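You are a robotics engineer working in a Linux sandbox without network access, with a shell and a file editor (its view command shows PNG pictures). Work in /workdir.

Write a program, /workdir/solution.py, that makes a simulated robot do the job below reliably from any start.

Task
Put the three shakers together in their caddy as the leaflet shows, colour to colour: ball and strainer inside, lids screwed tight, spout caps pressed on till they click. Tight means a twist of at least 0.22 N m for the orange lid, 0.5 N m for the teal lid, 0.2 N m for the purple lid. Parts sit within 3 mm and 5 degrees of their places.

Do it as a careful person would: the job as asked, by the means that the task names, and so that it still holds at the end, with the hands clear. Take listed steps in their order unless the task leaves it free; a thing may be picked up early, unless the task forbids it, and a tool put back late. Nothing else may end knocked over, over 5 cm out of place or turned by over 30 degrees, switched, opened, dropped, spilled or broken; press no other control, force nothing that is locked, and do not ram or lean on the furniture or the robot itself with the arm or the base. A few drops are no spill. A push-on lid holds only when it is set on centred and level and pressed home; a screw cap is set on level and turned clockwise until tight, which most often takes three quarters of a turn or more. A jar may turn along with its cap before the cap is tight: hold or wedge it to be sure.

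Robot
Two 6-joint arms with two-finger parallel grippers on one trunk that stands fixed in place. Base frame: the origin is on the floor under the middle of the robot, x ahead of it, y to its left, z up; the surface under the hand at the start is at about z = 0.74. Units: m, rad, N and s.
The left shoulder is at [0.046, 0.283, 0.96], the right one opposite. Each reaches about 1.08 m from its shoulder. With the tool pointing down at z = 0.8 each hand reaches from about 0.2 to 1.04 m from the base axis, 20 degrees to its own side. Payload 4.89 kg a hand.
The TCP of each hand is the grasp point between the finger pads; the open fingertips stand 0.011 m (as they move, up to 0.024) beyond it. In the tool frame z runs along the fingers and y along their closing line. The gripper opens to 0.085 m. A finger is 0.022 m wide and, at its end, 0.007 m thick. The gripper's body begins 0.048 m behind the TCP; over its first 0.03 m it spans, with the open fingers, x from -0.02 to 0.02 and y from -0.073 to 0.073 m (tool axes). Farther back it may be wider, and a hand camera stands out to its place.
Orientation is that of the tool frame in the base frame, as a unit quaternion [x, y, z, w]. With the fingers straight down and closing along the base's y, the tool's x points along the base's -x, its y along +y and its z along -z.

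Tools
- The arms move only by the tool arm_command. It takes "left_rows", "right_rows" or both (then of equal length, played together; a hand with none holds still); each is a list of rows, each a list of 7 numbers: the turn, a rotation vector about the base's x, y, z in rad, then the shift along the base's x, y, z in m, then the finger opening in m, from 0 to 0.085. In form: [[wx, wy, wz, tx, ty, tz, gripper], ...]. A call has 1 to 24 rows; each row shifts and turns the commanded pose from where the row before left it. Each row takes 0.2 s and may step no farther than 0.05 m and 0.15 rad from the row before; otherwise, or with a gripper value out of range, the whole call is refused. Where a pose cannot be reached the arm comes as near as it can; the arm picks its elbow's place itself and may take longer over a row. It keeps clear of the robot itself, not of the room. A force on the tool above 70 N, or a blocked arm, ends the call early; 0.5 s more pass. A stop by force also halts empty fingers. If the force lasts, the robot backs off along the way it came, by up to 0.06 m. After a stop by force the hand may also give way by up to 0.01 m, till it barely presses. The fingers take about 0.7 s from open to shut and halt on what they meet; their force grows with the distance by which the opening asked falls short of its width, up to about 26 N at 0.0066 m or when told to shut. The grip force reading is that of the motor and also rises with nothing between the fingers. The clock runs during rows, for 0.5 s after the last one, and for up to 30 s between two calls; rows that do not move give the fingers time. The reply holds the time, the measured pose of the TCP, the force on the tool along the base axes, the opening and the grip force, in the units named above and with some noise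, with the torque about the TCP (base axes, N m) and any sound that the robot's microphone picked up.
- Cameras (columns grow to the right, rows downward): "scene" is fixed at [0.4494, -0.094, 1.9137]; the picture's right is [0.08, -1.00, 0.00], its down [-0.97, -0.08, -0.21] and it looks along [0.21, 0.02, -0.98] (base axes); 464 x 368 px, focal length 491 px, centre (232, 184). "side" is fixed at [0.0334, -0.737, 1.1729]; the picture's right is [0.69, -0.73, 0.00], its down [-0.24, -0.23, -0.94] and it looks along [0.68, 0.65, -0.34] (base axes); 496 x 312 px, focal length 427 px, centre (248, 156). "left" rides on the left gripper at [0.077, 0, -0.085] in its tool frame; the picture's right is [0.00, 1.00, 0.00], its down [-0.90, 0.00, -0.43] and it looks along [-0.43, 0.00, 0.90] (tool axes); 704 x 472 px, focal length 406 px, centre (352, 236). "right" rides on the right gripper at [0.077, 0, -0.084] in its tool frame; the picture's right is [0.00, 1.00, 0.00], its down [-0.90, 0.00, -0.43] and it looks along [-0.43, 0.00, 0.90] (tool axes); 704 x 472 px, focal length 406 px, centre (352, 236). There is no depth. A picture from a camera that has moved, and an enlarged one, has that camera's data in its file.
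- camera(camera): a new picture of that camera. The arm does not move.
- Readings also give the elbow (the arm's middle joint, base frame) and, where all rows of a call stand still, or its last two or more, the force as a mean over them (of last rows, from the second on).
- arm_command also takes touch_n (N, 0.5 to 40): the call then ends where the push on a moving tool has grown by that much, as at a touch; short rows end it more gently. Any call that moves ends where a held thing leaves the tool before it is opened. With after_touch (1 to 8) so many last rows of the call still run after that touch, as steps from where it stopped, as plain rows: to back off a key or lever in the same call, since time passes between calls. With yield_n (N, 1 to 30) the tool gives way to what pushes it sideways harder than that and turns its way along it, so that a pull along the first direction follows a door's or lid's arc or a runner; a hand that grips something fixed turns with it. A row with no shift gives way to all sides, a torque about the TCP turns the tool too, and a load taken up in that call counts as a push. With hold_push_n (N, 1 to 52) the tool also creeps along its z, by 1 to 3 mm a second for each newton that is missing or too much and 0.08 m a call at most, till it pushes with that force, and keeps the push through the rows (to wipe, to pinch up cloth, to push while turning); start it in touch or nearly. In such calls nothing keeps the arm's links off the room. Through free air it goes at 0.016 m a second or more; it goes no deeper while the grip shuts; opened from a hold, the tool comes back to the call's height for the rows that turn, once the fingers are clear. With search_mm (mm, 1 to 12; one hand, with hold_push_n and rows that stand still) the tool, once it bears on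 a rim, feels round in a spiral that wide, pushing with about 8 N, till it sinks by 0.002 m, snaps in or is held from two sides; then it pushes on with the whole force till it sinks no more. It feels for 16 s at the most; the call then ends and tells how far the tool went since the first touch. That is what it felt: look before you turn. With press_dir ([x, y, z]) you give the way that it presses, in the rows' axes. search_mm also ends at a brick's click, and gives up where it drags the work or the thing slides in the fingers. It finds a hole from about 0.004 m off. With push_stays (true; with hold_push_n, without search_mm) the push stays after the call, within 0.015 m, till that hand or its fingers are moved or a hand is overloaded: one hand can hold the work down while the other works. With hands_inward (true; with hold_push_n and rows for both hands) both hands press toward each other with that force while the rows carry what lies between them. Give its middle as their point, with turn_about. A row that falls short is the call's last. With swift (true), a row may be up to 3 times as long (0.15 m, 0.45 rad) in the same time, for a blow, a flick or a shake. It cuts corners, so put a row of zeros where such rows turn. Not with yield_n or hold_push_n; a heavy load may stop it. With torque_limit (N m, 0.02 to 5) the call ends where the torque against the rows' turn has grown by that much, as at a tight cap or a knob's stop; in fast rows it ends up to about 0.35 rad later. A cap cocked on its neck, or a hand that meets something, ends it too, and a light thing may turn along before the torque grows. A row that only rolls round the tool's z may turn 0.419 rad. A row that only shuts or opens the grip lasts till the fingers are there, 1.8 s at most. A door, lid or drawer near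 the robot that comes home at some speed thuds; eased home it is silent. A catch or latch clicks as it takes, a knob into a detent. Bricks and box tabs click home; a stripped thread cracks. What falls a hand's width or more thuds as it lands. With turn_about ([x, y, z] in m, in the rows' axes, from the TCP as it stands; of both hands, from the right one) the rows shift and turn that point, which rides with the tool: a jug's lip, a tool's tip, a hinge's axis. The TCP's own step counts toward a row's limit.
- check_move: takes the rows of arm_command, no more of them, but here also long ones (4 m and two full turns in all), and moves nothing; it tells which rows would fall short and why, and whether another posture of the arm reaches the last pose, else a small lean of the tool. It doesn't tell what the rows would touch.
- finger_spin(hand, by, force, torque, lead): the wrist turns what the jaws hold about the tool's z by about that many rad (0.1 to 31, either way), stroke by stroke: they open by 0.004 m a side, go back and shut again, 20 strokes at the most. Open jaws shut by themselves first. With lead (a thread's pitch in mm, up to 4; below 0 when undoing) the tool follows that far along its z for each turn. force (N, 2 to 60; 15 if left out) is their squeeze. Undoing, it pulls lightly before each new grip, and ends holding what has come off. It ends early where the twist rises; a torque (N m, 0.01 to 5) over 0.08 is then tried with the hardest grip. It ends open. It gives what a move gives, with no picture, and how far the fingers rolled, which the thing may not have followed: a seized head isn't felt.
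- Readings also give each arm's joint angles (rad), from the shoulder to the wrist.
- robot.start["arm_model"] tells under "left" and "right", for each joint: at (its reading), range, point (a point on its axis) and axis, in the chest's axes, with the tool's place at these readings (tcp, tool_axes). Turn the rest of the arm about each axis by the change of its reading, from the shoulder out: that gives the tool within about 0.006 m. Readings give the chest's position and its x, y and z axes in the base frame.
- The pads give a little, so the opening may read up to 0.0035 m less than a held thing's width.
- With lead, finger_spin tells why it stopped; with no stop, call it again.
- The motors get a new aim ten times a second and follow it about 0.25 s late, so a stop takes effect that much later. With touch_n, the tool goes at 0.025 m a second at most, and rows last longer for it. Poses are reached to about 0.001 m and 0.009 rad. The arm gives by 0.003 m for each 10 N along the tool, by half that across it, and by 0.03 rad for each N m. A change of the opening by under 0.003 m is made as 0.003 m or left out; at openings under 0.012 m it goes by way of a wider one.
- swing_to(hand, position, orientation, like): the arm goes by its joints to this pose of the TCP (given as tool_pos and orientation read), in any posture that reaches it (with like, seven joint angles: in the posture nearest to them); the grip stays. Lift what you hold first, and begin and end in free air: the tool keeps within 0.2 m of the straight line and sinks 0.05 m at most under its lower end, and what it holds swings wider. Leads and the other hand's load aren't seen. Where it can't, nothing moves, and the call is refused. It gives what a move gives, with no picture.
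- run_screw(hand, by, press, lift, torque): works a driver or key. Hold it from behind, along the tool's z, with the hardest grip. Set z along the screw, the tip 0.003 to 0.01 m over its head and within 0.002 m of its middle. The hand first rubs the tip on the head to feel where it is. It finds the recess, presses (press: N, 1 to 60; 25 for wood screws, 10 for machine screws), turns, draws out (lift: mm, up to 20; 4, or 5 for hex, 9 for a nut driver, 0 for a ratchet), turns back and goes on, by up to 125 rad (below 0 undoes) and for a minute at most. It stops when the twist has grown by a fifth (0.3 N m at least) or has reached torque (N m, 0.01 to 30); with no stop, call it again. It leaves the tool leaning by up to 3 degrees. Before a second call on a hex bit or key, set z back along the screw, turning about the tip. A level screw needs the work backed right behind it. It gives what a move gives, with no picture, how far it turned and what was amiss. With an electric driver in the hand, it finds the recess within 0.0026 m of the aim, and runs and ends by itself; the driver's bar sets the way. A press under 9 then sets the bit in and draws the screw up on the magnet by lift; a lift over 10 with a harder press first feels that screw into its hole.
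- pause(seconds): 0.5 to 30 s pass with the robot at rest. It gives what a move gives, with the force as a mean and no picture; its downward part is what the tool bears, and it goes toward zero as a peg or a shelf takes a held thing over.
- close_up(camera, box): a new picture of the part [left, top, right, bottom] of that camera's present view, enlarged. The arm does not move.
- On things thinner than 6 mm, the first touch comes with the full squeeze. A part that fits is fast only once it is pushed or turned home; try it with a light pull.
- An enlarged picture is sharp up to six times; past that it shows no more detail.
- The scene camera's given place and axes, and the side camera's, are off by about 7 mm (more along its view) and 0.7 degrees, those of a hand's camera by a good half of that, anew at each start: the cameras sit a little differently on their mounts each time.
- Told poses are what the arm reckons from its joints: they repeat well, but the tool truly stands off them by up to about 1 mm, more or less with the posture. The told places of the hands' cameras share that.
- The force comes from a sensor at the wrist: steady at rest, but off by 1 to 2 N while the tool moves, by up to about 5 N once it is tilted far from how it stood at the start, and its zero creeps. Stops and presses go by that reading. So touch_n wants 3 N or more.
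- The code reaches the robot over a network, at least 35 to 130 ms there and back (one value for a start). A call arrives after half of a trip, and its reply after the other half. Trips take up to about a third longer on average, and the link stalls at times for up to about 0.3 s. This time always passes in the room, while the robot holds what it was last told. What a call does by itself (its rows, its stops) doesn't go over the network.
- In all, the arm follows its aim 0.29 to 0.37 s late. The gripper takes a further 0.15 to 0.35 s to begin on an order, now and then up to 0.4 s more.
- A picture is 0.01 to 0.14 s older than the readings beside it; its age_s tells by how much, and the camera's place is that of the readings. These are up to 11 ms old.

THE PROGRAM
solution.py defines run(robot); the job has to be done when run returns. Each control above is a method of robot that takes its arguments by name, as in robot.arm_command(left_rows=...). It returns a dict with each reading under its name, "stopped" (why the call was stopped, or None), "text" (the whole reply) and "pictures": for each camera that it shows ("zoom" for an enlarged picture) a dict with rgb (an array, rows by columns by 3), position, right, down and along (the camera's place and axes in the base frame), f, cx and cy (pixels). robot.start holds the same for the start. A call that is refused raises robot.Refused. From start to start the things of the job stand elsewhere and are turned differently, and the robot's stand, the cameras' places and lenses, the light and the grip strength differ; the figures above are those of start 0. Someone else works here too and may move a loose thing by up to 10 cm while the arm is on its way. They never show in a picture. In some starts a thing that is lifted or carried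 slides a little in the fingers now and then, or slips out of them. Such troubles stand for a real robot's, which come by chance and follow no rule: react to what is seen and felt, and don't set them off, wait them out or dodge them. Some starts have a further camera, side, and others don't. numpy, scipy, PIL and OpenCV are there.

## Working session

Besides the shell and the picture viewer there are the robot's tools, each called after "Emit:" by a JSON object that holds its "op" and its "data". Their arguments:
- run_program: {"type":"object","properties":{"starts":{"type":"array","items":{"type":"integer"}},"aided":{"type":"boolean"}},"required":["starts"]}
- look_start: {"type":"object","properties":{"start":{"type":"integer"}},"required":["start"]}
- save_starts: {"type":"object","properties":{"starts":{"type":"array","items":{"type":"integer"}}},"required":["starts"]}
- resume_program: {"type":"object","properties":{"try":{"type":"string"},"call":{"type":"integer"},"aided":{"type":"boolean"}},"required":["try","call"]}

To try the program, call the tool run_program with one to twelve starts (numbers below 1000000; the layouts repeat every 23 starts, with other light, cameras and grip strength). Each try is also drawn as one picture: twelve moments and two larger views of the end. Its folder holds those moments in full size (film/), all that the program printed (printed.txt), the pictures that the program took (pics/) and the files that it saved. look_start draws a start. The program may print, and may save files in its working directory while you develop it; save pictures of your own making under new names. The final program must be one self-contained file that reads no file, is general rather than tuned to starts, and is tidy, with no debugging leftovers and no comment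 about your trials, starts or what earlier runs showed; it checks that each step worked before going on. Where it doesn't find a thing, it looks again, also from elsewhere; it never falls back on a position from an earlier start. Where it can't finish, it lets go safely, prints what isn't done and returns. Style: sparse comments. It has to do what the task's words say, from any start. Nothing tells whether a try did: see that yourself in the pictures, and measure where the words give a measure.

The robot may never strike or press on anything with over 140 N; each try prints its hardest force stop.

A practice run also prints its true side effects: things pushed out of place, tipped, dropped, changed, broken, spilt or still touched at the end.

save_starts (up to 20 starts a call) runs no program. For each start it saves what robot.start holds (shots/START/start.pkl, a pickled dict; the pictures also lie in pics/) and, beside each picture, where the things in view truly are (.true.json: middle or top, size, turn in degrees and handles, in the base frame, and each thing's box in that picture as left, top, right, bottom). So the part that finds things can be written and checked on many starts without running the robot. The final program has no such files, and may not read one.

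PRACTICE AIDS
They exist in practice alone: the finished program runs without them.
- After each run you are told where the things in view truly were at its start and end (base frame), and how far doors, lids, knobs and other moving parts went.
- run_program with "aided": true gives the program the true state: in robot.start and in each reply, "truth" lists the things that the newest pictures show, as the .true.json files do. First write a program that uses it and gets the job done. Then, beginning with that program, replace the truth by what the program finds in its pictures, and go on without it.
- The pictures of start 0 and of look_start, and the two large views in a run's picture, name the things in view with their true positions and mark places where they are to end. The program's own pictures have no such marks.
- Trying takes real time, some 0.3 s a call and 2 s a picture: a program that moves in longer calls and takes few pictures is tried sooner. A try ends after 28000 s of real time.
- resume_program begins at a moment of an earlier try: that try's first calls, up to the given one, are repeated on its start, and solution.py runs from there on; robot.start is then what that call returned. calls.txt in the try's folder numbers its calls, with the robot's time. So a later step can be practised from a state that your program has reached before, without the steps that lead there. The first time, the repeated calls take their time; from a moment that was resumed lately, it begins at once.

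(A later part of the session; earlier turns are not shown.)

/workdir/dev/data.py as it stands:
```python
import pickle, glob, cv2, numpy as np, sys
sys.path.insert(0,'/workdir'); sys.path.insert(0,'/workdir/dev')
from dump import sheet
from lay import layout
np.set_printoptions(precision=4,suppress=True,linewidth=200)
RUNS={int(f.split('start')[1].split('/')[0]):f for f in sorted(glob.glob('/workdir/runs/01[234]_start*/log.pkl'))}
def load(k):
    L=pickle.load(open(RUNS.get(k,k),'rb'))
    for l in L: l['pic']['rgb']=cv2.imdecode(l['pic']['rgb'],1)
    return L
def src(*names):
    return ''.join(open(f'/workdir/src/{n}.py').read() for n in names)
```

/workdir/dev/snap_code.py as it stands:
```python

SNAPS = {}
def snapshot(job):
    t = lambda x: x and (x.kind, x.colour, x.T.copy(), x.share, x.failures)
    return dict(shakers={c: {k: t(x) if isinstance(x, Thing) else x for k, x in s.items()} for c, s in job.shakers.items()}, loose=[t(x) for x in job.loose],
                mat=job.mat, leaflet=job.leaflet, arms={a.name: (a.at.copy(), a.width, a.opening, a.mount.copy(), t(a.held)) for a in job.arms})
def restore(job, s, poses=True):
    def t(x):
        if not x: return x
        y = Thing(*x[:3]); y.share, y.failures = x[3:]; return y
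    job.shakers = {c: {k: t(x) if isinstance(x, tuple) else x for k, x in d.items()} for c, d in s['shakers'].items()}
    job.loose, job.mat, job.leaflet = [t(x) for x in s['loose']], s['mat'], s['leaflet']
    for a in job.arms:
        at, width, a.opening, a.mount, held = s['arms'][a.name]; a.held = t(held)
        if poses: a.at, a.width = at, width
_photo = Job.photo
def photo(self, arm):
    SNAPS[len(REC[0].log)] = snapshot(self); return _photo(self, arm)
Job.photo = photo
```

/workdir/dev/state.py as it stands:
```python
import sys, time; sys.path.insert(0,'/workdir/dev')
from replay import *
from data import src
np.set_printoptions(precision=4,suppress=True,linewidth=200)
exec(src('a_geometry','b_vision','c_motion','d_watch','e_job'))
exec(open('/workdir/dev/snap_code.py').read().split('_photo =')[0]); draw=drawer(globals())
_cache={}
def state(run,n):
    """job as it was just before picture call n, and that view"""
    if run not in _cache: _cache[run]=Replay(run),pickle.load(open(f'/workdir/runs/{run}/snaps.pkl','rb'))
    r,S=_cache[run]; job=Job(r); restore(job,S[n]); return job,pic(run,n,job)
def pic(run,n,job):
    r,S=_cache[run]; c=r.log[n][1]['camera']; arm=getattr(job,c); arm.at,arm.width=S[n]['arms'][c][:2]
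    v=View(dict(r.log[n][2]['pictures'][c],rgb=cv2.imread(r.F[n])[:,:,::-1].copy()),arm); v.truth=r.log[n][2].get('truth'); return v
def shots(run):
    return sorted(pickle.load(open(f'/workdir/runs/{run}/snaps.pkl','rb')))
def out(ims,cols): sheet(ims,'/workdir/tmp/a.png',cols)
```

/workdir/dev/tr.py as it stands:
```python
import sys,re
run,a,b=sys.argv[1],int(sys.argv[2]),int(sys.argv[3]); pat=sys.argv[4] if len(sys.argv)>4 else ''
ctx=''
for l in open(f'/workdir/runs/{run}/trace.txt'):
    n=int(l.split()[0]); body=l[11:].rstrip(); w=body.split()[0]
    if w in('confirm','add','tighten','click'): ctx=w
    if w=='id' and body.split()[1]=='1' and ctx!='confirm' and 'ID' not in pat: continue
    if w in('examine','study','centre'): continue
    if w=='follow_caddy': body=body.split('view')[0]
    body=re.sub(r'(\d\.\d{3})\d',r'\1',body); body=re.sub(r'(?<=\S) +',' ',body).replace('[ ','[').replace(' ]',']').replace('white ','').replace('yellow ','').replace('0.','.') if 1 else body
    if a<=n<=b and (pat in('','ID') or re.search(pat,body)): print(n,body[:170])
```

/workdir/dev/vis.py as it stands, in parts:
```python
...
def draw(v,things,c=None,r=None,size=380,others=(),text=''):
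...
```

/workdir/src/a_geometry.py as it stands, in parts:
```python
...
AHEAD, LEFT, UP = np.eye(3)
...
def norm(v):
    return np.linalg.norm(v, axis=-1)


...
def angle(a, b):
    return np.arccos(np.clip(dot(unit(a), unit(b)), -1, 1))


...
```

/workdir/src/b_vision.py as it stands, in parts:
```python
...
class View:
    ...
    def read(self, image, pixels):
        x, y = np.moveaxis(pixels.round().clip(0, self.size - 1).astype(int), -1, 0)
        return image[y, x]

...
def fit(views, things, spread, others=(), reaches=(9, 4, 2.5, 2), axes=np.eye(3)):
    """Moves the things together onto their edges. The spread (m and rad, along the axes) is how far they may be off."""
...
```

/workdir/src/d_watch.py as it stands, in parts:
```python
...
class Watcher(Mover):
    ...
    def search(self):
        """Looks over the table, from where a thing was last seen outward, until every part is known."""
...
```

View /workdir/tmp/a.png

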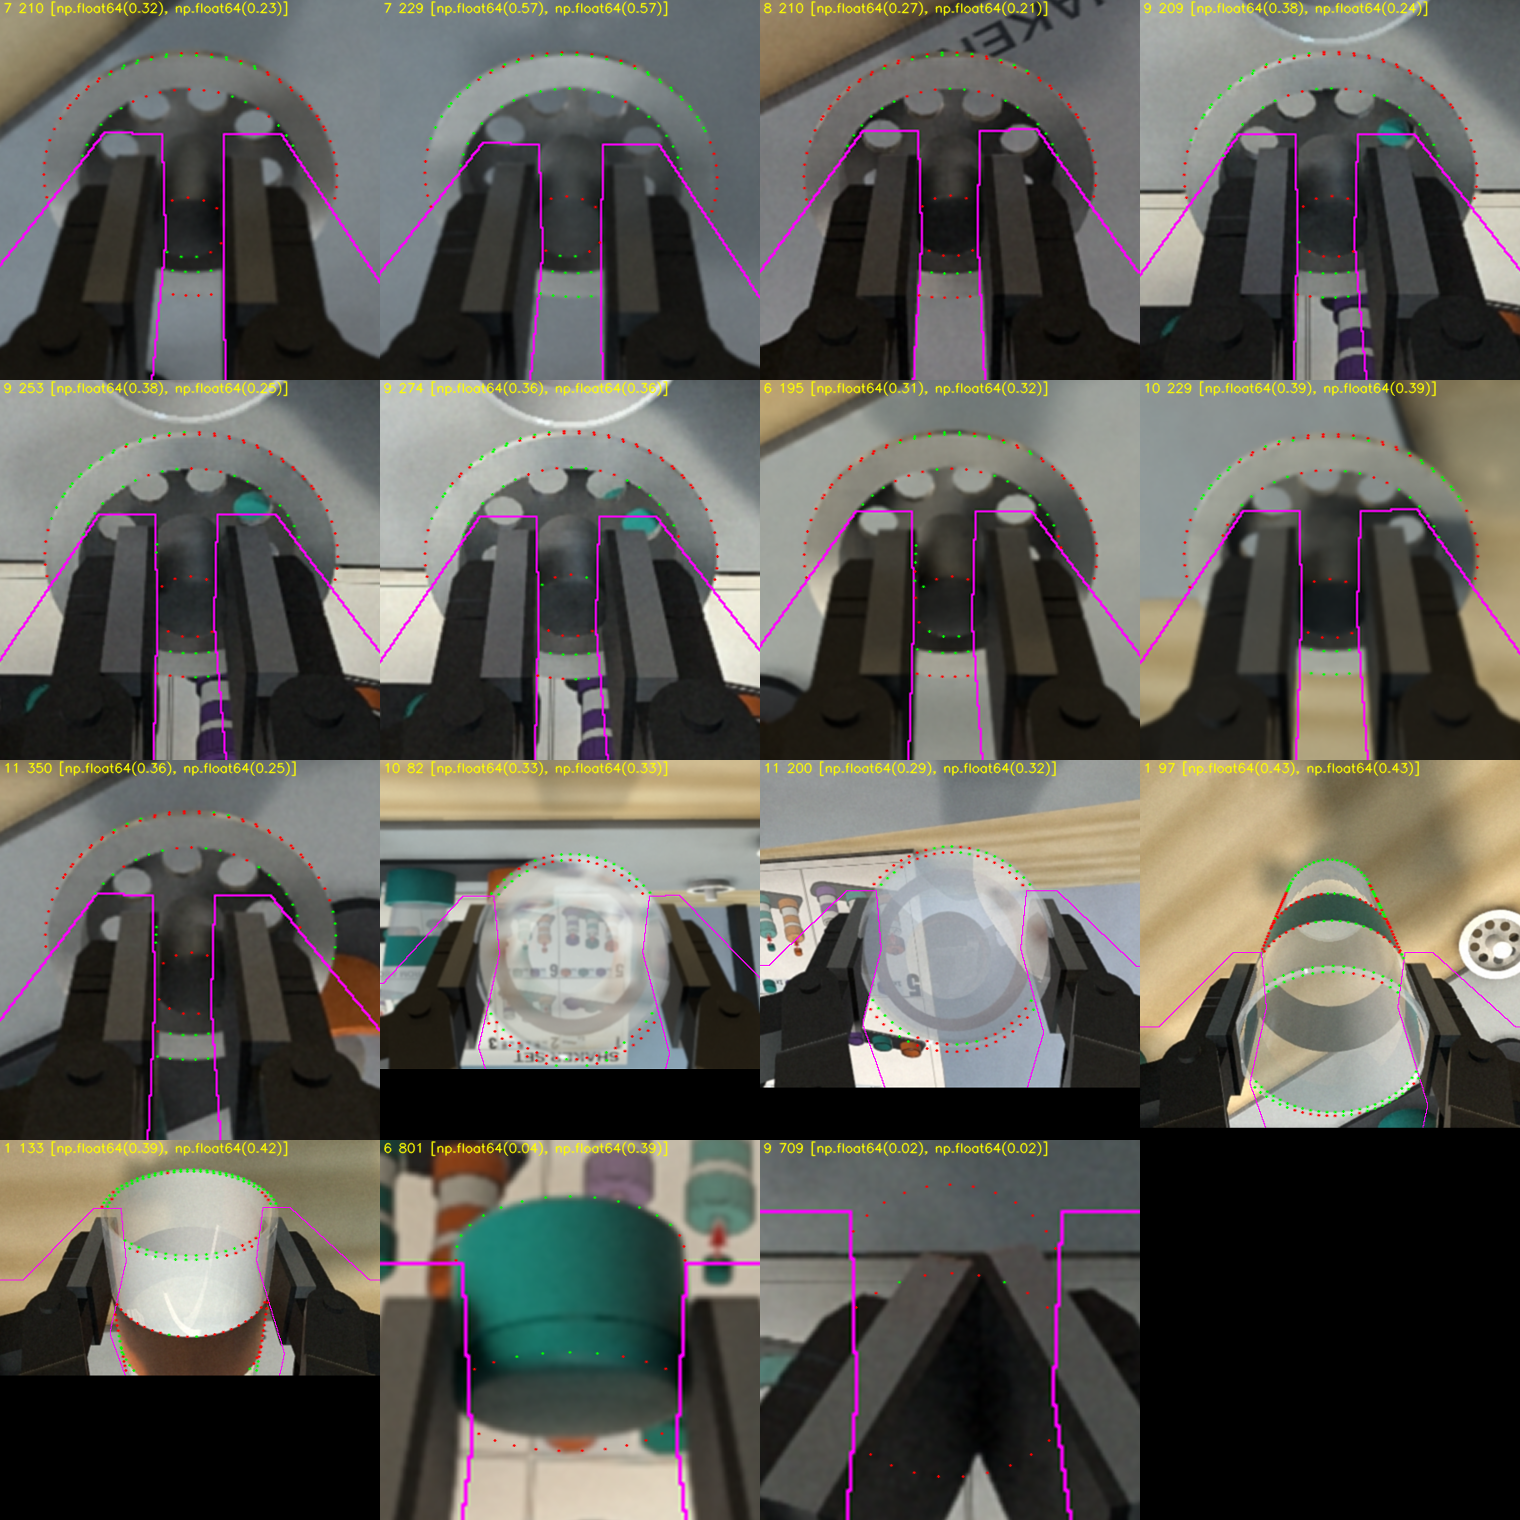

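```bash
cd /workdir; cat > tmp/t.py <<'EOF'
import sys; sys.path.insert(0,'/workdir/dev')
from state import *
import glob
for f in sorted(glob.glob('runs/015*/snaps.pkl')):
    run=f.split('/')[1]; S=pickle.load(open(f,'rb')); L=pickle.load(open(f'runs/{run}/log.pkl','rb')); prev={}
    for n in sorted(S):
        for a in ('left','right'):
            at,w,o,m,h=S[n]['arms'][a]
            if not h: prev.pop(a,None); continue
            if L[n][1]['camera']!=a: continue
            tr=[t for t in L[n][2].get('truth',[]) if h[0] in t['name'].split()[-1] and norm(at[:3,3]-t['centre'])<.07 and t['centre'][2]>.79]
            if not tr: continue
            p=at[:3,:3].T@(tr[0]['centre']-at[:3,3]); tl=tr[0]['tilt']; own=np.degrees(angle(at[:3,:3]@h[2][:3,2],UP))
            d=1000*(p-h[2][:3,3])
            if norm(d)>2.6 or abs(own-tl)>4: print(run,n,h[0],h[1],'true-believed (tool mm)',d.round(1),'tilt',tl,'believed',own.round(0),'w',round(w,4),'first' if a not in prev else '')
            prev[a]=1
EOF
python tmp/t.py; grep -h -B3 "left the tool" runs/015_start{0,6,11}/trace.txt | grep -v "id 1" | cut -c1-130 | head -40
```

```text
015_start1 99 cup teal true-believed (tool mm) [ 1.6  0.1 -7.2] tilt 0 believed 1.0 w 0.0511 
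015_start10 82 cup orange true-believed (tool mm) [-1.2  0.9  2.3] tilt 89 believed 88.0 w 0.0524 first
015_start10 165 ball yellow true-believed (tool mm) [-0.3  0.3  0.3] tilt 15 believed 0.0 w 0.0295 first
015_start10 167 ball yellow true-believed (tool mm) [0.5 0.7 0.8] tilt 15 believed 0.0 w 0.0295 
015_start10 189 strainer white true-believed (tool mm) [-2.5  0.7  1.3] tilt 2 believed 0.0 w 0.0127 
015_start10 549 cap purple true-believed (tool mm) [-1.3  1.2 -2.1] tilt 1 believed 0.0 w 0.0256 
015_start10 741 cap purple true-believed (tool mm) [-1.5  0.2  0.4] tilt 5 believed 0.0 w 0.0252 
015_start10 743 cap purple true-believed (tool mm) [-1.8  1.1  0.6] tilt 5 believed 0.0 w 0.0252 
015_start10 745 cap purple true-believed (tool mm) [-1.5  1.  -0. ] tilt 5 believed 0.0 w 0.0252 
015_start10 747 cap purple true-believed (tool mm) [-2.2  1.   1. ] tilt 5 believed 1.0 w 0.0252 
015_start11 86 cup purple true-believed (tool mm) [ 1.  -0.7 -7.1] tilt 0 believed 0.0 w 0.0512 
015_start4 63 cup teal true-believed (tool mm) [-0.7 -1.  -6. ] tilt 0 believed 0.0 w 0.0513 
015_start4 148 ball yellow true-believed (tool mm) [ 0.9  0.5 -1.9] tilt 20 believed 0.0 w 0.0296 
015_start4 234 lid purple true-believed (tool mm) [ 0.4  0.5 -4.4] tilt 2 believed 0.0 w 0.0609 first
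015_start4 523 cap purple true-believed (tool mm) [0.1 0.9 0.6] tilt 15 believed 20.0 w 0.0255 
015_start4 525 cap purple true-believed (tool mm) [-0.3  1.   0.3] tilt 5 believed 0.0 w 0.0255 
015_start4 527 cap purple true-believed (tool mm) [-0.5  0.4  0.5] tilt 15 believed 19.0 w 0.0255 
015_start4 529 cap purple true-believed (tool mm) [-0.7 -0.4  1.1] tilt 5 believed 0.0 w 0.0255 
015_start6 553 cap orange true-believed (tool mm) [ 1.   0.4 -2.6] tilt 1 believed 0.0 w 0.0252 
015_start6 557 cap orange true-believed (tool mm) [ 0.9  0.2 -3.9] tilt 1 believed 0.0 w 0.0252 
015_start6 566 cap orange true-believed (tool mm) [ 0.7 -0.2 -3.8] tilt 5 believed 4.0 w 0.0252 
015_start6 568 cap orange true-believed (tool mm) [ 1.2 -0.4 -3.7] tilt 6 believed 4.0 w 0.0252 
015_start6 570 cap orange true-believed (tool mm) [ 0.8 -0.5 -3.4] tilt 6 believed 4.0 w 0.0252 
015_start6 572 cap orange true-believed (tool mm) [ 0.9 -0.3 -4. ] tilt 5 believed 4.0 w 0.0252 
015_start6 574 cap orange true-believed (tool mm) [ 1.  -0.1 -3.7] tilt 5 believed 4.0 w 0.0252 
015_start6 576 cap orange true-believed (tool mm) [ 0.5 -0.  -3.6] tilt 5 believed 4.0 w 0.0252 
015_start6 578 cap orange true-believed (tool mm) [ 0.5  0.2 -3.1] tilt 5 believed 4.0 w 0.0252 
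015_start6 580 cap orange true-believed (tool mm) [ 1.3 -0.6 -4. ] tilt 6 believed 5.0 w 0.0252 
015_start6 582 cap orange true-believed (tool mm) [ 1.3 -0.6 -4.6] tilt 5 believed 4.0 w 0.0252 
015_start6 584 cap orange true-believed (tool mm) [ 1.  -0.6 -7.5] tilt 5 believed 4.0 w 0.0248 
015_start6 595 cap orange true-believed (tool mm) [ 1.3 -0.4 -7.7] tilt 18 believed 20.0 w 0.0248 
015_start6 601 cap orange true-believed (tool mm) [ 1.  -0.4 -8.8] tilt 18 believed 20.0 w 0.0248 
015_start6 617 cap orange true-believed (tool mm) [ 0.9  0.2 -9.1] tilt 4 believed 6.0 w 0.0248 
015_start6 619 cap orange true-believed (tool mm) [ 1.1 -0.3 -9.3] tilt 4 believed 6.0 w 0.0248 
015_start6 621 cap orange true-believed (tool mm) [ 0.9  0.4 -9.4] tilt 5 believed 6.0 w 0.0248 
015_start6 623 cap orange true-believed (tool mm) [ 1.4  0.2 -9.4] tilt 4 believed 6.0 w 0.0248 
015_start6 625 cap orange true-believed (tool mm) [ 1.4 -0.1 -8.7] tilt 4 believed 6.0 w 0.0248 
015_start6 627 cap orange true-believed (tool mm) [ 1.2 -0.3 -9.2] tilt 4 believed 6.0 w 0.0248 
015_start6 629 cap orange true-believed (tool mm) [ 0.7  0.4 -8.5] tilt 4 believed 6.0 w 0.0248 
015_start6 631 cap orange true-believed (tool mm) [ 0.9  0.4 -8.7] tilt 4 believed 6.0 w 0.0248 
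015_start6 633 cap orange true-believed (tool mm) [ 0.7 -0.3 -8.9] tilt 4 believed 6.0 w 0.0248 
015_start6 635 cap orange true-believed (tool mm) [ 0.2 -0.2 -8.6] tilt 5 believed 6.0 w 0.0248 
015_start6 637 cap orange true-believed (tool mm) [ 0.6 -0.1 -9.8] tilt 4 believed 6.0 w 0.0248 
015_start6 639 cap orange true-believed (tool mm) [ 0.5  0.4 -9.8] tilt 4 believed 6.0 w 0.0248 
015_start6 649 cap orange true-believed (tool mm) [ 0.9  0.1 -9.2] tilt 29 believed 30.0 w 0.0248 
015_start6 655 cap orange true-believed (tool mm) [ 0.2  0.4 -9.3] tilt 16 believed 18.0 w 0.0248 
015_start6 671 cap orange true-believed (tool mm) [ 0.3 -0.1 -9.1] tilt 15 believed 16.0 w 0.0248 
015_start6 673 cap orange true-believed (tool mm) [ 0.8 -0.5 -9.4] tilt 14 believed 16.0 w 0.0248 
015_start6 683 cap purple true-believed (tool mm) [-0.1 -0.6  1.4] tilt 5 believed 0.0 w 0.0252 
015_start6 685 cap purple true-believed (tool mm) [-0.9 -0.4 -3.4] tilt 2 believed 10.0 w 0.0252 
015_start6 687 cap purple true-believed (tool mm) [-0.4  0.5 -3.6] tilt 8 believed 0.0 w 0.0252 
015_start6 801 cap teal true-believed (tool mm) [2.8 0.  2.9] tilt 5 believed 0.0 w 0.0252 
015_start6 868 cap teal true-believed (tool mm) [ 0.3 -1.2 -0.6] tilt 5 believed 0.0 w 0.0255 
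015_start7 125 ball yellow true-believed (tool mm) [-0.6 -0.1  0.3] tilt 28 believed 0.0 w 0.0295 first
015_start7 127 ball yellow true-believed (tool mm) [ 1.8 -0.4 -3.1] tilt 28 believed 0.0 w 0.0295 
015_start7 148 ball yellow true-believed (tool mm) [-0.6 -0.4 -2.7] tilt 10 believed 0.0 w 0.0295 
015_start9 185 ball yellow true-believed (tool mm) [ 0.7  0.2 -1.6] tilt 102 believed 0.0 w 0.0296 first
015_start9 187 ball yellow true-believed (tool mm) [ 3.4 -0.2 -3.8] tilt 102 believed 0.0 w 0.0296 
015_start9 230 strainer white true-believed (tool mm) [0.4 0.2 4.1] tilt 1 believed 0.0 w 0.0128 
015_start9 707 cap orange true-believed (tool mm) [ -0.7  -0.7 -45.5] tilt 11 believed 0.0 w 0.0232 first
015_start9 709 cap orange true-believed (tool mm) [ -0.   -0.2 -49.8] tilt 12 believed 0.0 w 0.0236 
015_start9 780 cap teal true-believed (tool mm) [-1.6 -0.6  0.4] tilt 5 believed 11.0 w 0.0252 
  82  154.9     examine left view
  82  154.9       -> <teal cup [0.7869 0.509  0.8549] tilt 0.4 sh 0.67 err [ 0.9 -1.  -0.1] ttilt 0>
  82  154.9   aim left teal
  83  158.1        STOP stopped in row 9 (left hand): the held thing left the tool; the commanded pose is now the measured one
  83  158.1        HEARD : thud stopped in row 9 (left hand): the held thin
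  83  158.1     !!! the left arm stopped in row 9 (left hand): the held thing left the tool; the commanded pose is now the measure
--
 774 1335.8       id 3 <teal cap [ 0.5321 -0.468   0.7526] tilt 91.6 sh 0.71 err [ 0.1  0.  -0.4] ttilt 90> lead 11
 774 1335.8       = <teal cap [ 0.5321 -0.468   0.7526] tilt 91.6 sh 0.71 err [ 0.1  0.  -0.4] ttilt 90>
 780 1350.2     forget <teal cap [ 0.532  -0.4679  0.7527] tilt 91.9 sh 0.71 err [-0.   0.1 -0.3] ttilt 90>
 781 1351.6        STOP stopped in row 5 (right hand): the held thing left the tool; the commanded pose is now the measured one
 781 1351.6     !!! the right arm stopped in row 5 (right hand): the held thing left the tool; the commanded pose is now the measu
--
 801 1392.7     examine right view
 801 1392.7       !!! the teal cap is not seen well in the hand
 802 1393.9 set_down right
 803 1399.3      STOP stopped in row 19 (right hand): the held thing left the tool; the commanded pose is now the measured one
 803 1399.3      HEARD : thud stopped in row 19 (right hand): the held th
 803 1399.3   !!! the right arm stopped in row 19 (right hand): the held thing left the tool; the commanded pose is now the measur
--
 126  261.6     examine left view
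 126  261.6       -> <orange cup [0.7351 0.2616 0.8624] tilt 0.7 sh 0.76 err [ 1.1  0.6 -0.6] ttilt 0>
 126  261.6   aim left orange
 127  264.9        STOP stopped in row 11 (left hand): the held thing left the tool; the commanded pose is now the measured one
 127  264.9        HEARD : thud stopped in row 11 (left hand): the held thi
 127  264.9     !!! the left arm stopped in row 11 (left hand): the held thing left the tool; the commanded pose is now the measur
```

```bash
cd /workdir; python dev/tr.py 015_start9 665 735 | grep -v -E "follow_caddy|locate_caddy|-> (view|False|True)|aim" | cut -c1-140; python dev/tr.py 015_start6 535 560 | cut -c1-140; cat > tmp/t.py <<'EOF'
import sys; sys.path.insert(0,'/workdir/dev')
from state import *
ims=[]
for s,n in ((6,551),(6,553),(6,557),(6,584),(6,617),(6,685),(6,687),(6,868),(9,695),(9,702),(9,707),(9,709)):
    run=f'015_start{s}'; n=min(x for x in shots(run) if x>=n); job,v=state(run,n); arm=v.arm
    T=[arm.held.at(arm.at @ arm.held.T)] if arm.held else [t for t in job.loose if t.kind=='cap']
    ims.append(draw(v,T,(arm.at@[0,0,.015,1])[:3],.03 if s==6 else .07,380,text=f'{s} {n}'))
out(ims,4)
EOF
python tmp/t.py
```

```text
670      forget <orange cap [.398 .029 .749] tilt .0 sh .82 err [-.8 .8 .6] ttilt 0>
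672        -> <orange cap [.398 .029 .809] tilt .9 sh .68 err [-.4 .1 .1] ttilt 0>
674        -> <orange cap [.635 .124 .936] tilt .5 sh .57 err [-.2 1.3 -.5] ttilt 1>
678        -> <orange cap [.633 .123 .936] tilt .7 sh .52 err [-.6 1.2 -.4] ttilt 0>
682        -> <orange cap [.634 .123 .936] tilt .7 sh .56 err [-1. .8 .3] ttilt 1>
686        -> <orange cap [.634 .124 .937] tilt .7 sh .56 err [-.9 1. .3] ttilt 1>
688    !!! the orange cap does not go in
689  set_down left
692       STOP stopped in row 7 (left hand): the force on the tool changed by as much as was asked; the commanded pose now li
694  add cap [orange, teal]
694    pick left <orange cap [.400 .029 .748] tilt .0 sh .00 err [-.4 .1 -.3] ttilt 0>
699        id 2 <orange cap [.400 .029 .749] tilt 1.3 sh .84 err [-.9 .4 .1] ttilt 0> lead 13
699        = <orange cap [.400 .029 .749] tilt 1.3 sh .84 err [-.9 .4 .1] ttilt 0>
705      forget <orange cap [.4 .029 .749] tilt .0 sh .84 err [-1. .3 .2] ttilt 0>
707        -> <orange cap [.400 .029 .805] tilt .6 sh .66>
709        !!! the orange cap is not seen well in the hand
710  set_down left
715  add cap [orange, teal]
715    pick right <teal cap [.714 -.040 .757] tilt .0 sh .88 err [.7 -.1 .3] ttilt 0>
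720        id 2 <teal cap [.714 -.040 .757] tilt .4 sh .79 err [.6 -.3 .1] ttilt 0> lead 13
720        = <teal cap [.714 -.040 .757] tilt .4 sh .79 err [.6 -.3 .1] ttilt 0>
726      forget <teal cap [.714 -.040 .757] tilt .0 sh .79 err [.7 -.2 -.9] ttilt 0>
728        -> <teal cap [.714 -.039 .817] tilt 1.8 sh .73 err [.5 .6 .2] ttilt 0>
730        -> <teal cap [.633 .030 .936] tilt .9 sh .60 err [1.5 .1 -.6] ttilt 2>
734        -> <teal cap [.635 .030 .936] tilt .2 sh .55 err [1.1 .6 -.3] ttilt 1>
535        id 2 <orange cap [.43 -.197 .748] tilt 1.0 sh .82 err [-. .1 -.1] ttilt 0> lead 14
535        = <orange cap [.43 -.197 .748] tilt 1.0 sh .82 err [-. .1 -.1] ttilt 0>
541      forget <orange cap [.429 -.197 .748] tilt .0 sh .82 err [.9 .1 -.2] ttilt 0>
543        -> <orange cap [.429 -.197 .809] tilt 1.3 sh .72 err [.4 .8 .] ttilt 0>
543    aim right orange
545        -> <orange cap [.631 .075 .937] tilt .4 sh .64 err [.6 .3 -.8] ttilt 2>
545      follow_caddy 
545        -> False
545      locate_caddy right
547        -> view
547      -> False
547    aim right orange
549        -> <orange cap [.629 .074 .935] tilt .4 sh .69 err [.7 -.1 -1.2] ttilt 1>
549      follow_caddy 
549        -> False
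549      locate_caddy right
551        -> view
551      -> False
551    aim right orange
553        -> <orange cap [.63 .074 .938] tilt .3 sh .68 err [1. -.4 -.7] ttilt 1>
553      follow_caddy 
553        -> False
553      locate_caddy right
555        -> view
555      -> False
555    aim right orange
557        -> <orange cap [.63 .075 .939] tilt .5 sh .70 err [1. -. -.6] ttilt 1>
557      follow_caddy 
557        -> False
557      locate_caddy right
559        -> view
559      -> False
559    !!! the orange cap does not go in
560  set_down right
560    !!! there is no room to set the orange cap down
560  add cap [orange, teal, purple]
```

View /workdir/tmp/a.png

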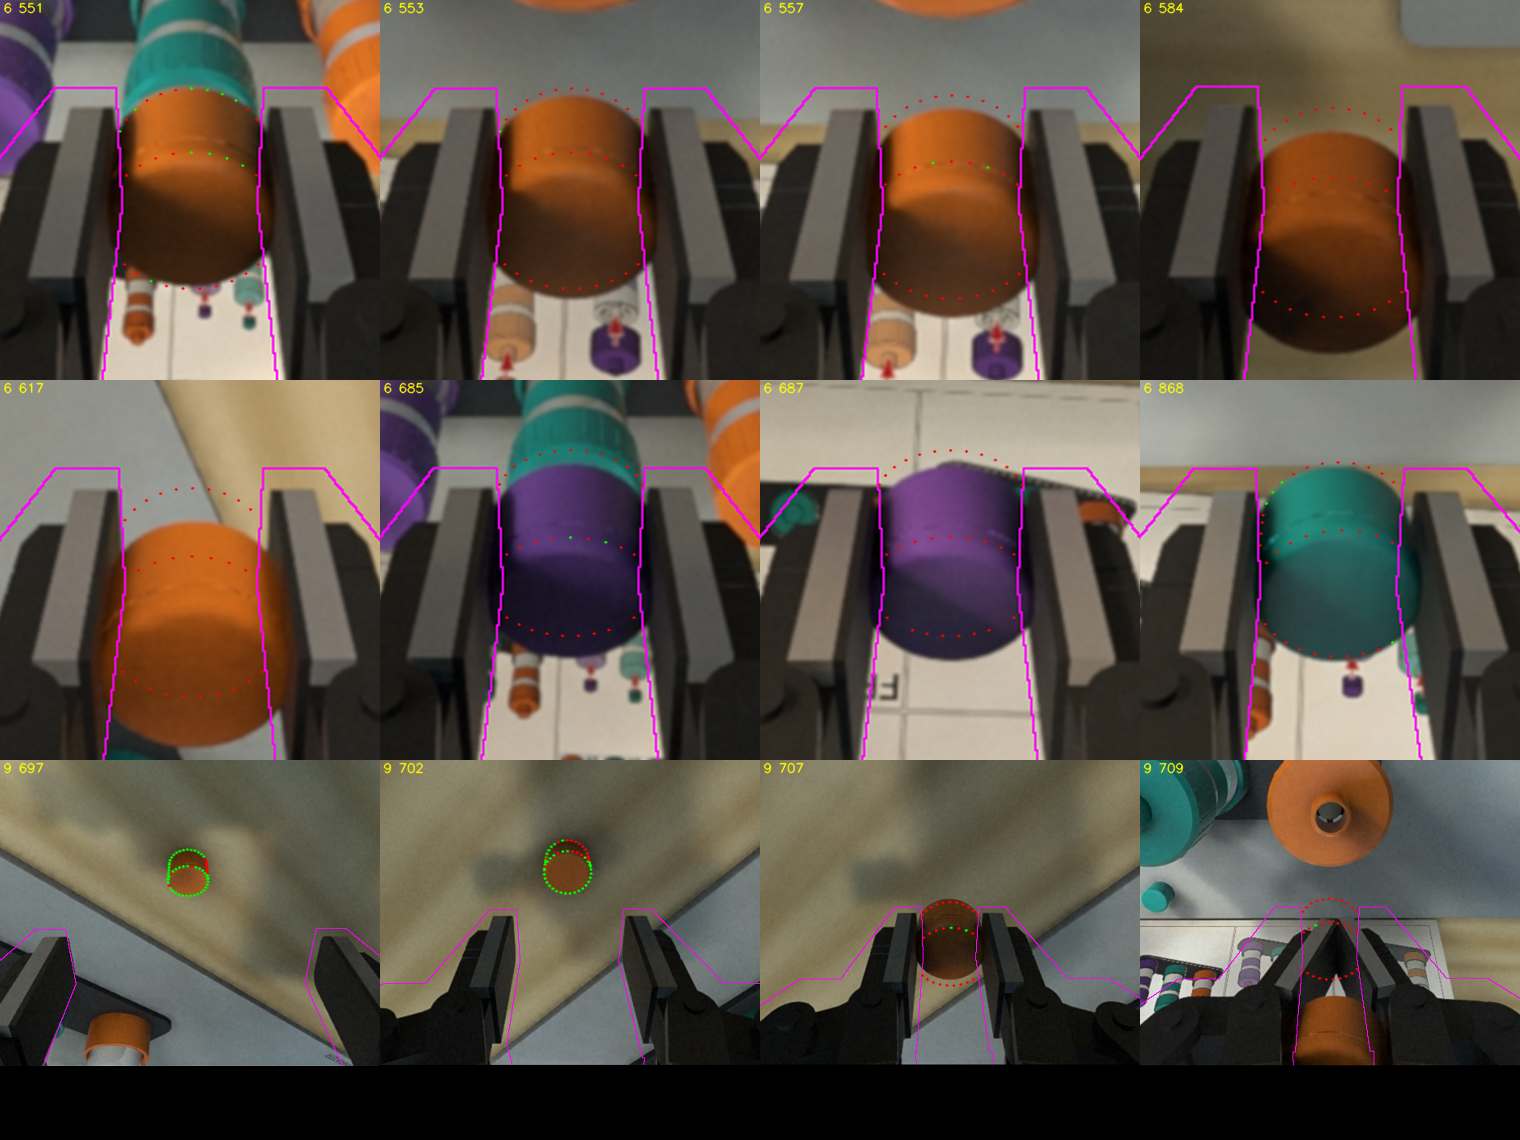

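```bash
cd /workdir; python dev/tr.py 015_start8 395 440 | cut -c1-100 | head -24; cat > tmp/t.py <<'EOF'
import sys; sys.path.insert(0,'/workdir/dev')
from state import *
ims=[]
for s,n,c in ((6,434,'purple'),(8,430,'purple'),(8,503,'teal'),(9,440,'orange'),(9,494,'teal'),(8,409,'purple')):
    run=f'015_start{s}'; n=min(x for x in shots(run) if x>=n); job,v=state(run,n); lid=job.shakers[c]['lid']; t=lid.at(lid.T)
    sh=fit([v], [t], (0.002, 0.002, 0.004, 0.02, 0.02, 0.02), [x for x in job.caddy if x is not lid])
    tr=[x for x in v.truth if x['name']==c+' lid']
    print(s,n,round(sh,2),lid.p,t.p,tr and (tr[0]['centre'],tr[0]['tilt']),v.arm.at[:3,3],v.arm.width)
    ims.append(draw(v,[t],t.p,.06,500,[x for x in job.caddy if x is not lid],text=f'{s} {n}'))
out(ims,3)
EOF
python tmp/t.py
```

```text
395    hold_cup left purple
398      follow_caddy 
398        -> True
402      -> T[.640 -.215 .879] z[. . -1.] y[. 1. .]
403    twist right purple
405        -> T[.640 -.215 .879] z[. . -1.] y[-.44 .9 .]
429      -> .650
430      !!! the purple lid is not where it should be
434  tighten teal
434    run_down right teal
437        -> T[.640 -.120 .885] z[. . -1.] y[. 1. .]
440        -> T[.640 -.121 .885] z[. . -1.] y[.03 -1. .]
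6 434 0.43 [ 0.5961 -0.1133  0.8751] [ 0.5953 -0.1133  0.8754] ([0.596, -0.113, 0.875], 1) [ 0.5958 -0.1124  0.8792] 0.0707
8 430 0.42 [ 0.6403 -0.2153  0.8754] [ 0.6407 -0.2156  0.8753] ([0.64, -0.216, 0.875], 0) [ 0.6401 -0.2156  0.8796] 0.0716
8 503 0.38 [ 0.6404 -0.1214  0.8757] [ 0.6392 -0.1211  0.8757] ([0.639, -0.121, 0.875], 0) [ 0.6407 -0.1208  0.8794] 0.0707
9 440 0.45 [0.598  0.1262 0.8754] [0.5972 0.1258 0.8752] ([0.597, 0.126, 0.875], 0) [0.5973 0.1264 0.8798] 0.0708
9 494 0.43 [0.5975 0.0297 0.8755] [0.5982 0.0298 0.8752] ([0.597, 0.029, 0.875], 0) [0.5975 0.0293 0.8796] 0.0712
8 430 0.42 [ 0.6403 -0.2153  0.8754] [ 0.6407 -0.2156  0.8753] ([0.64, -0.216, 0.875], 0) [ 0.6401 -0.2156  0.8796] 0.0716
```

View /workdir/tmp/a.png

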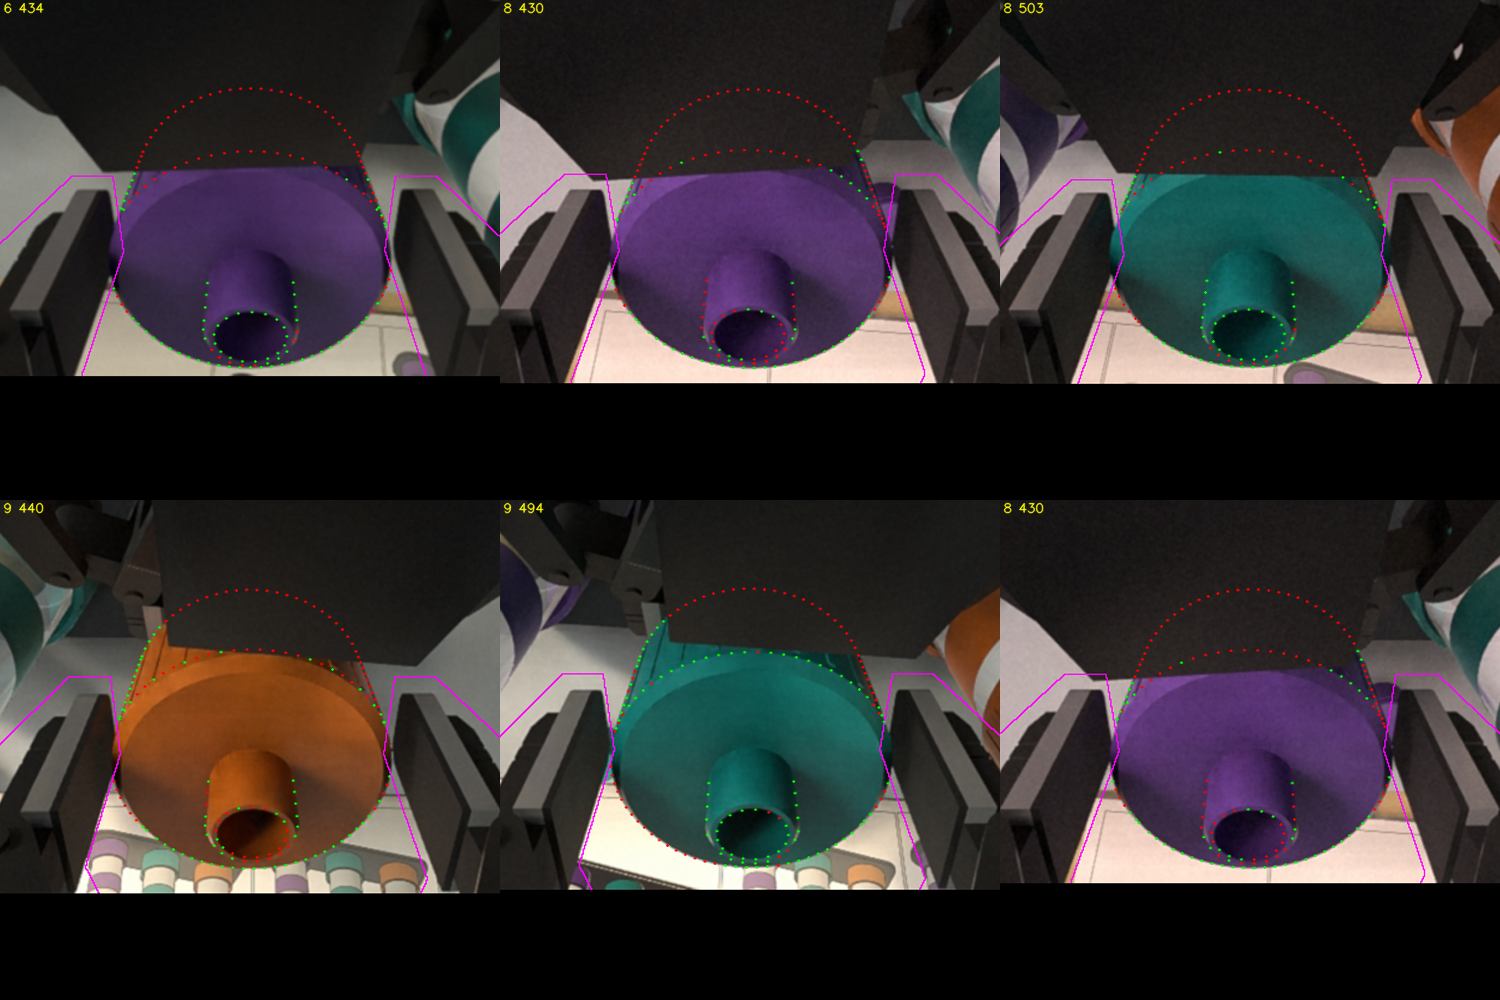

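```bash
cd /workdir; grep -h HEARD runs/015*/trace.txt | awk '{print $5,$6}' | sort | uniq -c; cat > tmp/t.py <<'EOF'
import pickle,re,numpy as np
from scipy.spatial.transform import Rotation as R
for s in (3,4,8):
    L=pickle.load(open(f'runs/015_start{s}/log.pkl','rb')); T=open(f'runs/015_start{s}/trace.txt').read().splitlines()
    for i,l in enumerate(T):
        if 'twist right' in l:
            n=int(l.split()[0]); m=next(int(x.split()[0]) for x in T[i+1:] if re.search(r'-> \d\.\d',x))
            o=[]
            for k in range(n+1,m+1):
                r=L[k][2]
                if L[k][0]!='arm_command': continue
                M=R.from_quat(r['right_orientation']).as_matrix(); o.append(f"{np.arctan2(-M[0,1],M[1,1]):.2f}:{r['right_moment'][2]:.2f}".replace('0.','.'))
            print(s,l.split()[-1],' '.join(o), 'F',np.round(L[m-2][2]['right_contact_force'],0),np.round(L[m-2][2]['left_contact_force'],0))
EOF
python tmp/t.py
```

```text
     25 snap 
     36 thud 
      4 thud stopped
3 orange .45:.01 .45:.02 .45:-.02 .39:.19 .36:.21 .33:.24 .31:.26 .27:.29 .26:.31 .23:.32 .21:.34 .19:.36 .17:.37 .16:.39 .14:.40 .13:.41 .11:.42 .10:.41 .08:.40 .07:.41 .05:.41 .04:.41 .02:.58 .02:.68 .02:.25 .02:.01 F [-0. -1.  2.] [1. 1. 4.]
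3 purple .46:.02 .45:.02 .45:.04 .39:.19 .36:.23 .34:.26 .31:.27 .29:.28 .26:.32 .25:.31 .22:.32 .21:.34 .18:.36 .17:.38 .15:.36 .14:.37 .12:.36 .10:.37 .09:.40 .07:.38 .06:.56 .06:.63 .06:.42 .06:.00 F [ 2. -4.  0.] [-1.  4.  1.]
3 teal .45:.01 .45:.01 .45:.02 .38:.07 .31:.08 .24:.08 .17:.07 .10:.08 .03:.06 -.04:.06 -.11:.07 -.18:.19 -.22:.28 -.25:.34 -.29:.43 -.32:.47 -.35:.54 -.37:.59 -.40:.65 -.41:.65 -.43:.67 -.44:.73 -.45:.74 -.44:.33 -.45:.01 F [-1. -2. -0.] [1. 1. 1.]
4 orange .45:-.01 .45:.00 .45:-.02 .39:.17 .36:.20 .33:.22 .30:.26 .28:.27 .25:.29 .24:.30 .21:.32 .20:.34 .17:.35 .16:.37 .14:.37 .13:.39 .11:.40 .10:.39 .08:.40 .07:.40 .05:.39 .04:.39 .03:.64 .03:.32 .03:-.01 F [1. 0. 1.] [-1. -1.  2.]
4 purple .45:.01 .45:.01 .45:.00 .39:.18 .36:.21 .34:.24 .31:.24 .29:.25 .26:.28 .24:.29 .22:.30 .20:.32 .18:.33 .16:.35 .15:.33 .13:.35 .11:.36 .09:.38 .08:.37 .06:.37 .05:.37 .04:.37 .03:.85 .04:.39 .03:.00 F [-1. -1.  1.] [1. 0. 2.]
4 teal .45:.01 .45:.00 .45:.01 .39:.23 .35:.30 .31:.37 .28:.44 .25:.51 .22:.57 .20:.60 .19:.63 .17:.66 .15:.70 .14:.71 .12:.74 .11:.77 .09:.81 .08:.82 .07:.86 .05:.89 .07:.38 .05:.01 F [-0. -1. -0.] [ 0. -1.  2.]
4 teal .44:.01 .44:.00 .44:.01 .40:.90 .42:.46 .40:.00 F [-0. -2.  4.] [-1.  2.  2.]
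8 orange .45:-.01 .45:.00 .45:-.01 .39:.20 .36:.21 .33:.24 .31:.27 .28:.27 .26:.30 .24:.32 .22:.32 .20:.34 .18:.36 .17:.37 .15:.36 .13:.38 .12:.31 .10:.37 .08:.30 .06:.39 .05:.52 .04:.67 .05:.42 .04:-.02 F [0. 0. 0.] [-2. -2.  2.]
8 purple .46:.00 .46:-.01 .46:.00 .39:.12 .32:.21 .30:.23 .27:.26 .25:.27 .23:.29 .21:.28 .19:.30 .17:.33 .16:.33 .14:.36 .12:.37 .11:.36 .09:.37 .08:.36 .06:.36 .05:.37 .03:.36 .02:.44 .01:.64 .02:.33 .01:-.01 F [-0. -1.  3.] [-2. -1.  2.]
8 teal .45:.02 .45:.01 .45:.01 .39:.32 .35:.40 .32:.48 .29:.53 .26:.60 .25:.62 .23:.65 .21:.64 .20:.65 .18:.68 .16:.65 .14:.70 .13:.73 .12:.74 .11:.76 .08:.78 .07:.81 .06:.84 .05:.84 .03:.90 .04:.45 .03:.01 F [-2.  0.  0.] [ 0. -1.  2.]
8 purple .45:.01 .45:.00 .45:-.02 .41:1.04 .43:.53 .41:.01 F [ 1. -0. -0.] [-2. -1.  2.]
8 teal .45:.01 .45:.00 .45:-.01 .41:.92 .43:.51 .41:-.01 F [ 1. -1.  3.] [-4.  1.  2.]
```

```bash
cd /workdir; python dev/tr.py 015_start21 28 95 ID | grep -v -E "id 1.*(strainer|sh \.[0-3])" | grep -E "cup|!!!" | cut -c1-130 | tail -22; for s in 3 4; do python dev/tr.py 015_start$s 0 900 | grep -B4 "strainer is not where" | cut -c1-130; done;  python dev/tr.py 015_start5 0 900 | grep -B5 -E "cap has moved|cap is not where" | cut -c1-130; for s in 0 10; do python dev/tr.py 015_start$s 0 1900 | grep -B4 -A6 "missed" | cut -c1-130; done
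```

```text
78    id 1 <teal cup [.886 .117 .764] tilt 89.5 sh .74 err [-.6 -.7 -.5] ttilt 89> lead 32
78    pick left <teal cup [.886 .117 .764] tilt 89.5 sh .74 err [-.6 -.7 -.5] ttilt 89>
80        forget <teal cup [.886 .117 .764] tilt 89.5 sh .74 err [-.6 -.7 -.5] ttilt 89>
80        !!! the teal cup is not where it was
80  add cup [teal]
82    id 1 <teal cup [.886 .117 .765] tilt 89.4 sh .75 err [-.6 -.5 -.] ttilt 89> lead 32
82    pick left <teal cup [.886 .117 .765] tilt 89.4 sh .75 err [-.6 -.5 -.] ttilt 89>
84        forget <teal cup [.886 .117 .765] tilt 89.4 sh .75 err [-.6 -.5 -.] ttilt 89>
84        !!! the teal cup is not where it was
84  add cup [teal]
86    id 1 <teal cup [.886 .117 .764] tilt 89.5 sh .74 err [-.6 -.5 -.3] ttilt 89> lead 30
86    pick left <teal cup [.886 .117 .764] tilt 89.5 sh .74 err [-.6 -.5 -.3] ttilt 89>
88        forget <teal cup [.886 .117 .764] tilt 89.5 sh .74 err [-.6 -.5 -.3] ttilt 89>
88        !!! the teal cup is not where it was
88  add cup [teal]
90    id 1 <teal cup [.886 .117 .764] tilt 89.4 sh .77 err [-.6 -.6 -.4] ttilt 89> lead 32
90    pick left <teal cup [.886 .117 .764] tilt 89.4 sh .77 err [-.6 -.6 -.4] ttilt 89>
92        forget <teal cup [.886 .117 .764] tilt 89.4 sh .77 err [-.6 -.6 -.4] ttilt 89>
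92        !!! the teal cup is not where it was
92  add cup [teal]
94    id 1 <teal cup [.886 .117 .764] tilt 89.5 sh .73 err [-.5 -.4 -.4] ttilt 89> lead 31
94    pick left <teal cup [.886 .117 .764] tilt 89.5 sh .73 err [-.5 -.4 -.4] ttilt 89>
177      = <strainer [.643 -.165 .867] tilt .0 sh .00 err [-1.5 -1.5 .4] ttilt 0>
177    -> True
177  add strainer [orange, teal]
177    pick left <strainer [.543 -.027 .757] tilt .5 sh .90 err [-.4 -3. -1.8] ttilt 0>
179        !!! the strainer is not where it was
155      = <ball [.595 -.165 .772] tilt .0 sh .00 err [2.3 -.1 -.2] ttilt 21>
155    -> True
155  add strainer [orange, teal, purple]
155    pick left <strainer [.528 .114 .757] tilt .5 sh .94 err [-.1 -.4 -1.4] ttilt 0>
158        !!! the strainer is not where it was
552  add cap [purple]
552    pick right <purple cap [.564 -.352 .753] tilt 23.1 sh .63 err [-. .2 .8] ttilt 23>
556        id 2 <purple cap [.563 -.352 .754] tilt 23.0 sh .76 err [-.1 .1 1.1] ttilt 23> lead 15
556        = <purple cap [.563 -.352 .754] tilt 23.0 sh .76 err [-.1 .1 1.1] ttilt 23>
559      forget <purple cap [.563 -.352 .754] tilt 23.0 sh .76>
559      !!! the purple cap has moved
559  add cap [purple]
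559    pick right <purple cap [.526 -.392 .749] tilt 1.2 sh .81 err [12.9 12.5 .9] ttilt 0>
562        forget <purple cap [.526 -.392 .749] tilt 1.2 sh .81>
562        !!! the purple cap is not where it was
566  add cap [orange, teal, purple]
566    pick right <orange cap [.699 -.436 .757] tilt .0 sh .88 err [-.8 -.4 .] ttilt 0>
571        id 2 <orange cap [.699 -.436 .757] tilt 1.3 sh .84 err [-.7 -.7 .] ttilt 0> lead 14
571        = <orange cap [.699 -.436 .757] tilt 1.3 sh .84 err [-.7 -.7 .] ttilt 0>
579      !!! the fingers missed the orange cap
579  add cap [orange, teal, purple]
579    pick right <teal cap [.549 -.021 .748] tilt .0 sh .00 err [-.1 -. -.2] ttilt 0>
584        id 2 <teal cap [.549 -.020 .748] tilt 2.3 sh .78 err [-.4 .2 -.1] ttilt 0> lead 13
584        = <teal cap [.549 -.020 .748] tilt 2.3 sh .78 err [-.4 .2 -.1] ttilt 0>
590      forget <teal cap [.549 -.021 .748] tilt .0 sh .78 err [.6 -1. -.3] ttilt 0>
592        -> <teal cap [.549 -.020 .809] tilt 1.0 sh .78 err [.1 -.6 -.5] ttilt 0>
604  add cap [orange, teal, purple]
604    pick left <purple cap [.401 -.171 .749] tilt .0 sh .00 err [-1. . .1] ttilt 0>
609        id 2 <purple cap [.400 -.171 .748] tilt 1.2 sh .80 err [-1.8 -. -.4] ttilt 0> lead 13
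609        = <purple cap [.400 -.171 .748] tilt 1.2 sh .80 err [-1.8 -. -.4] ttilt 0>
617      !!! the fingers missed the purple cap
617  add cap [orange, teal, purple]
617    pick right <orange cap [.467 -.597 .753] tilt 22.8 sh .81 err [.2 .1 .1] ttilt 23>
623        id 2 <orange cap [.467 -.598 .752] tilt 23.3 sh .77 err [.1 -.1 -.1] ttilt 23> lead 15
623        = <orange cap [.467 -.598 .752] tilt 23.3 sh .77 err [.1 -.1 -.1] ttilt 23>
629      forget <orange cap [.467 -.598 .753] tilt 22.9 sh .77 err [.1 -. -.] ttilt 23>
631        -> <orange cap [.467 -.598 .812] tilt 23.6 sh .67 err [.4 .2 -.3] ttilt 23>
```

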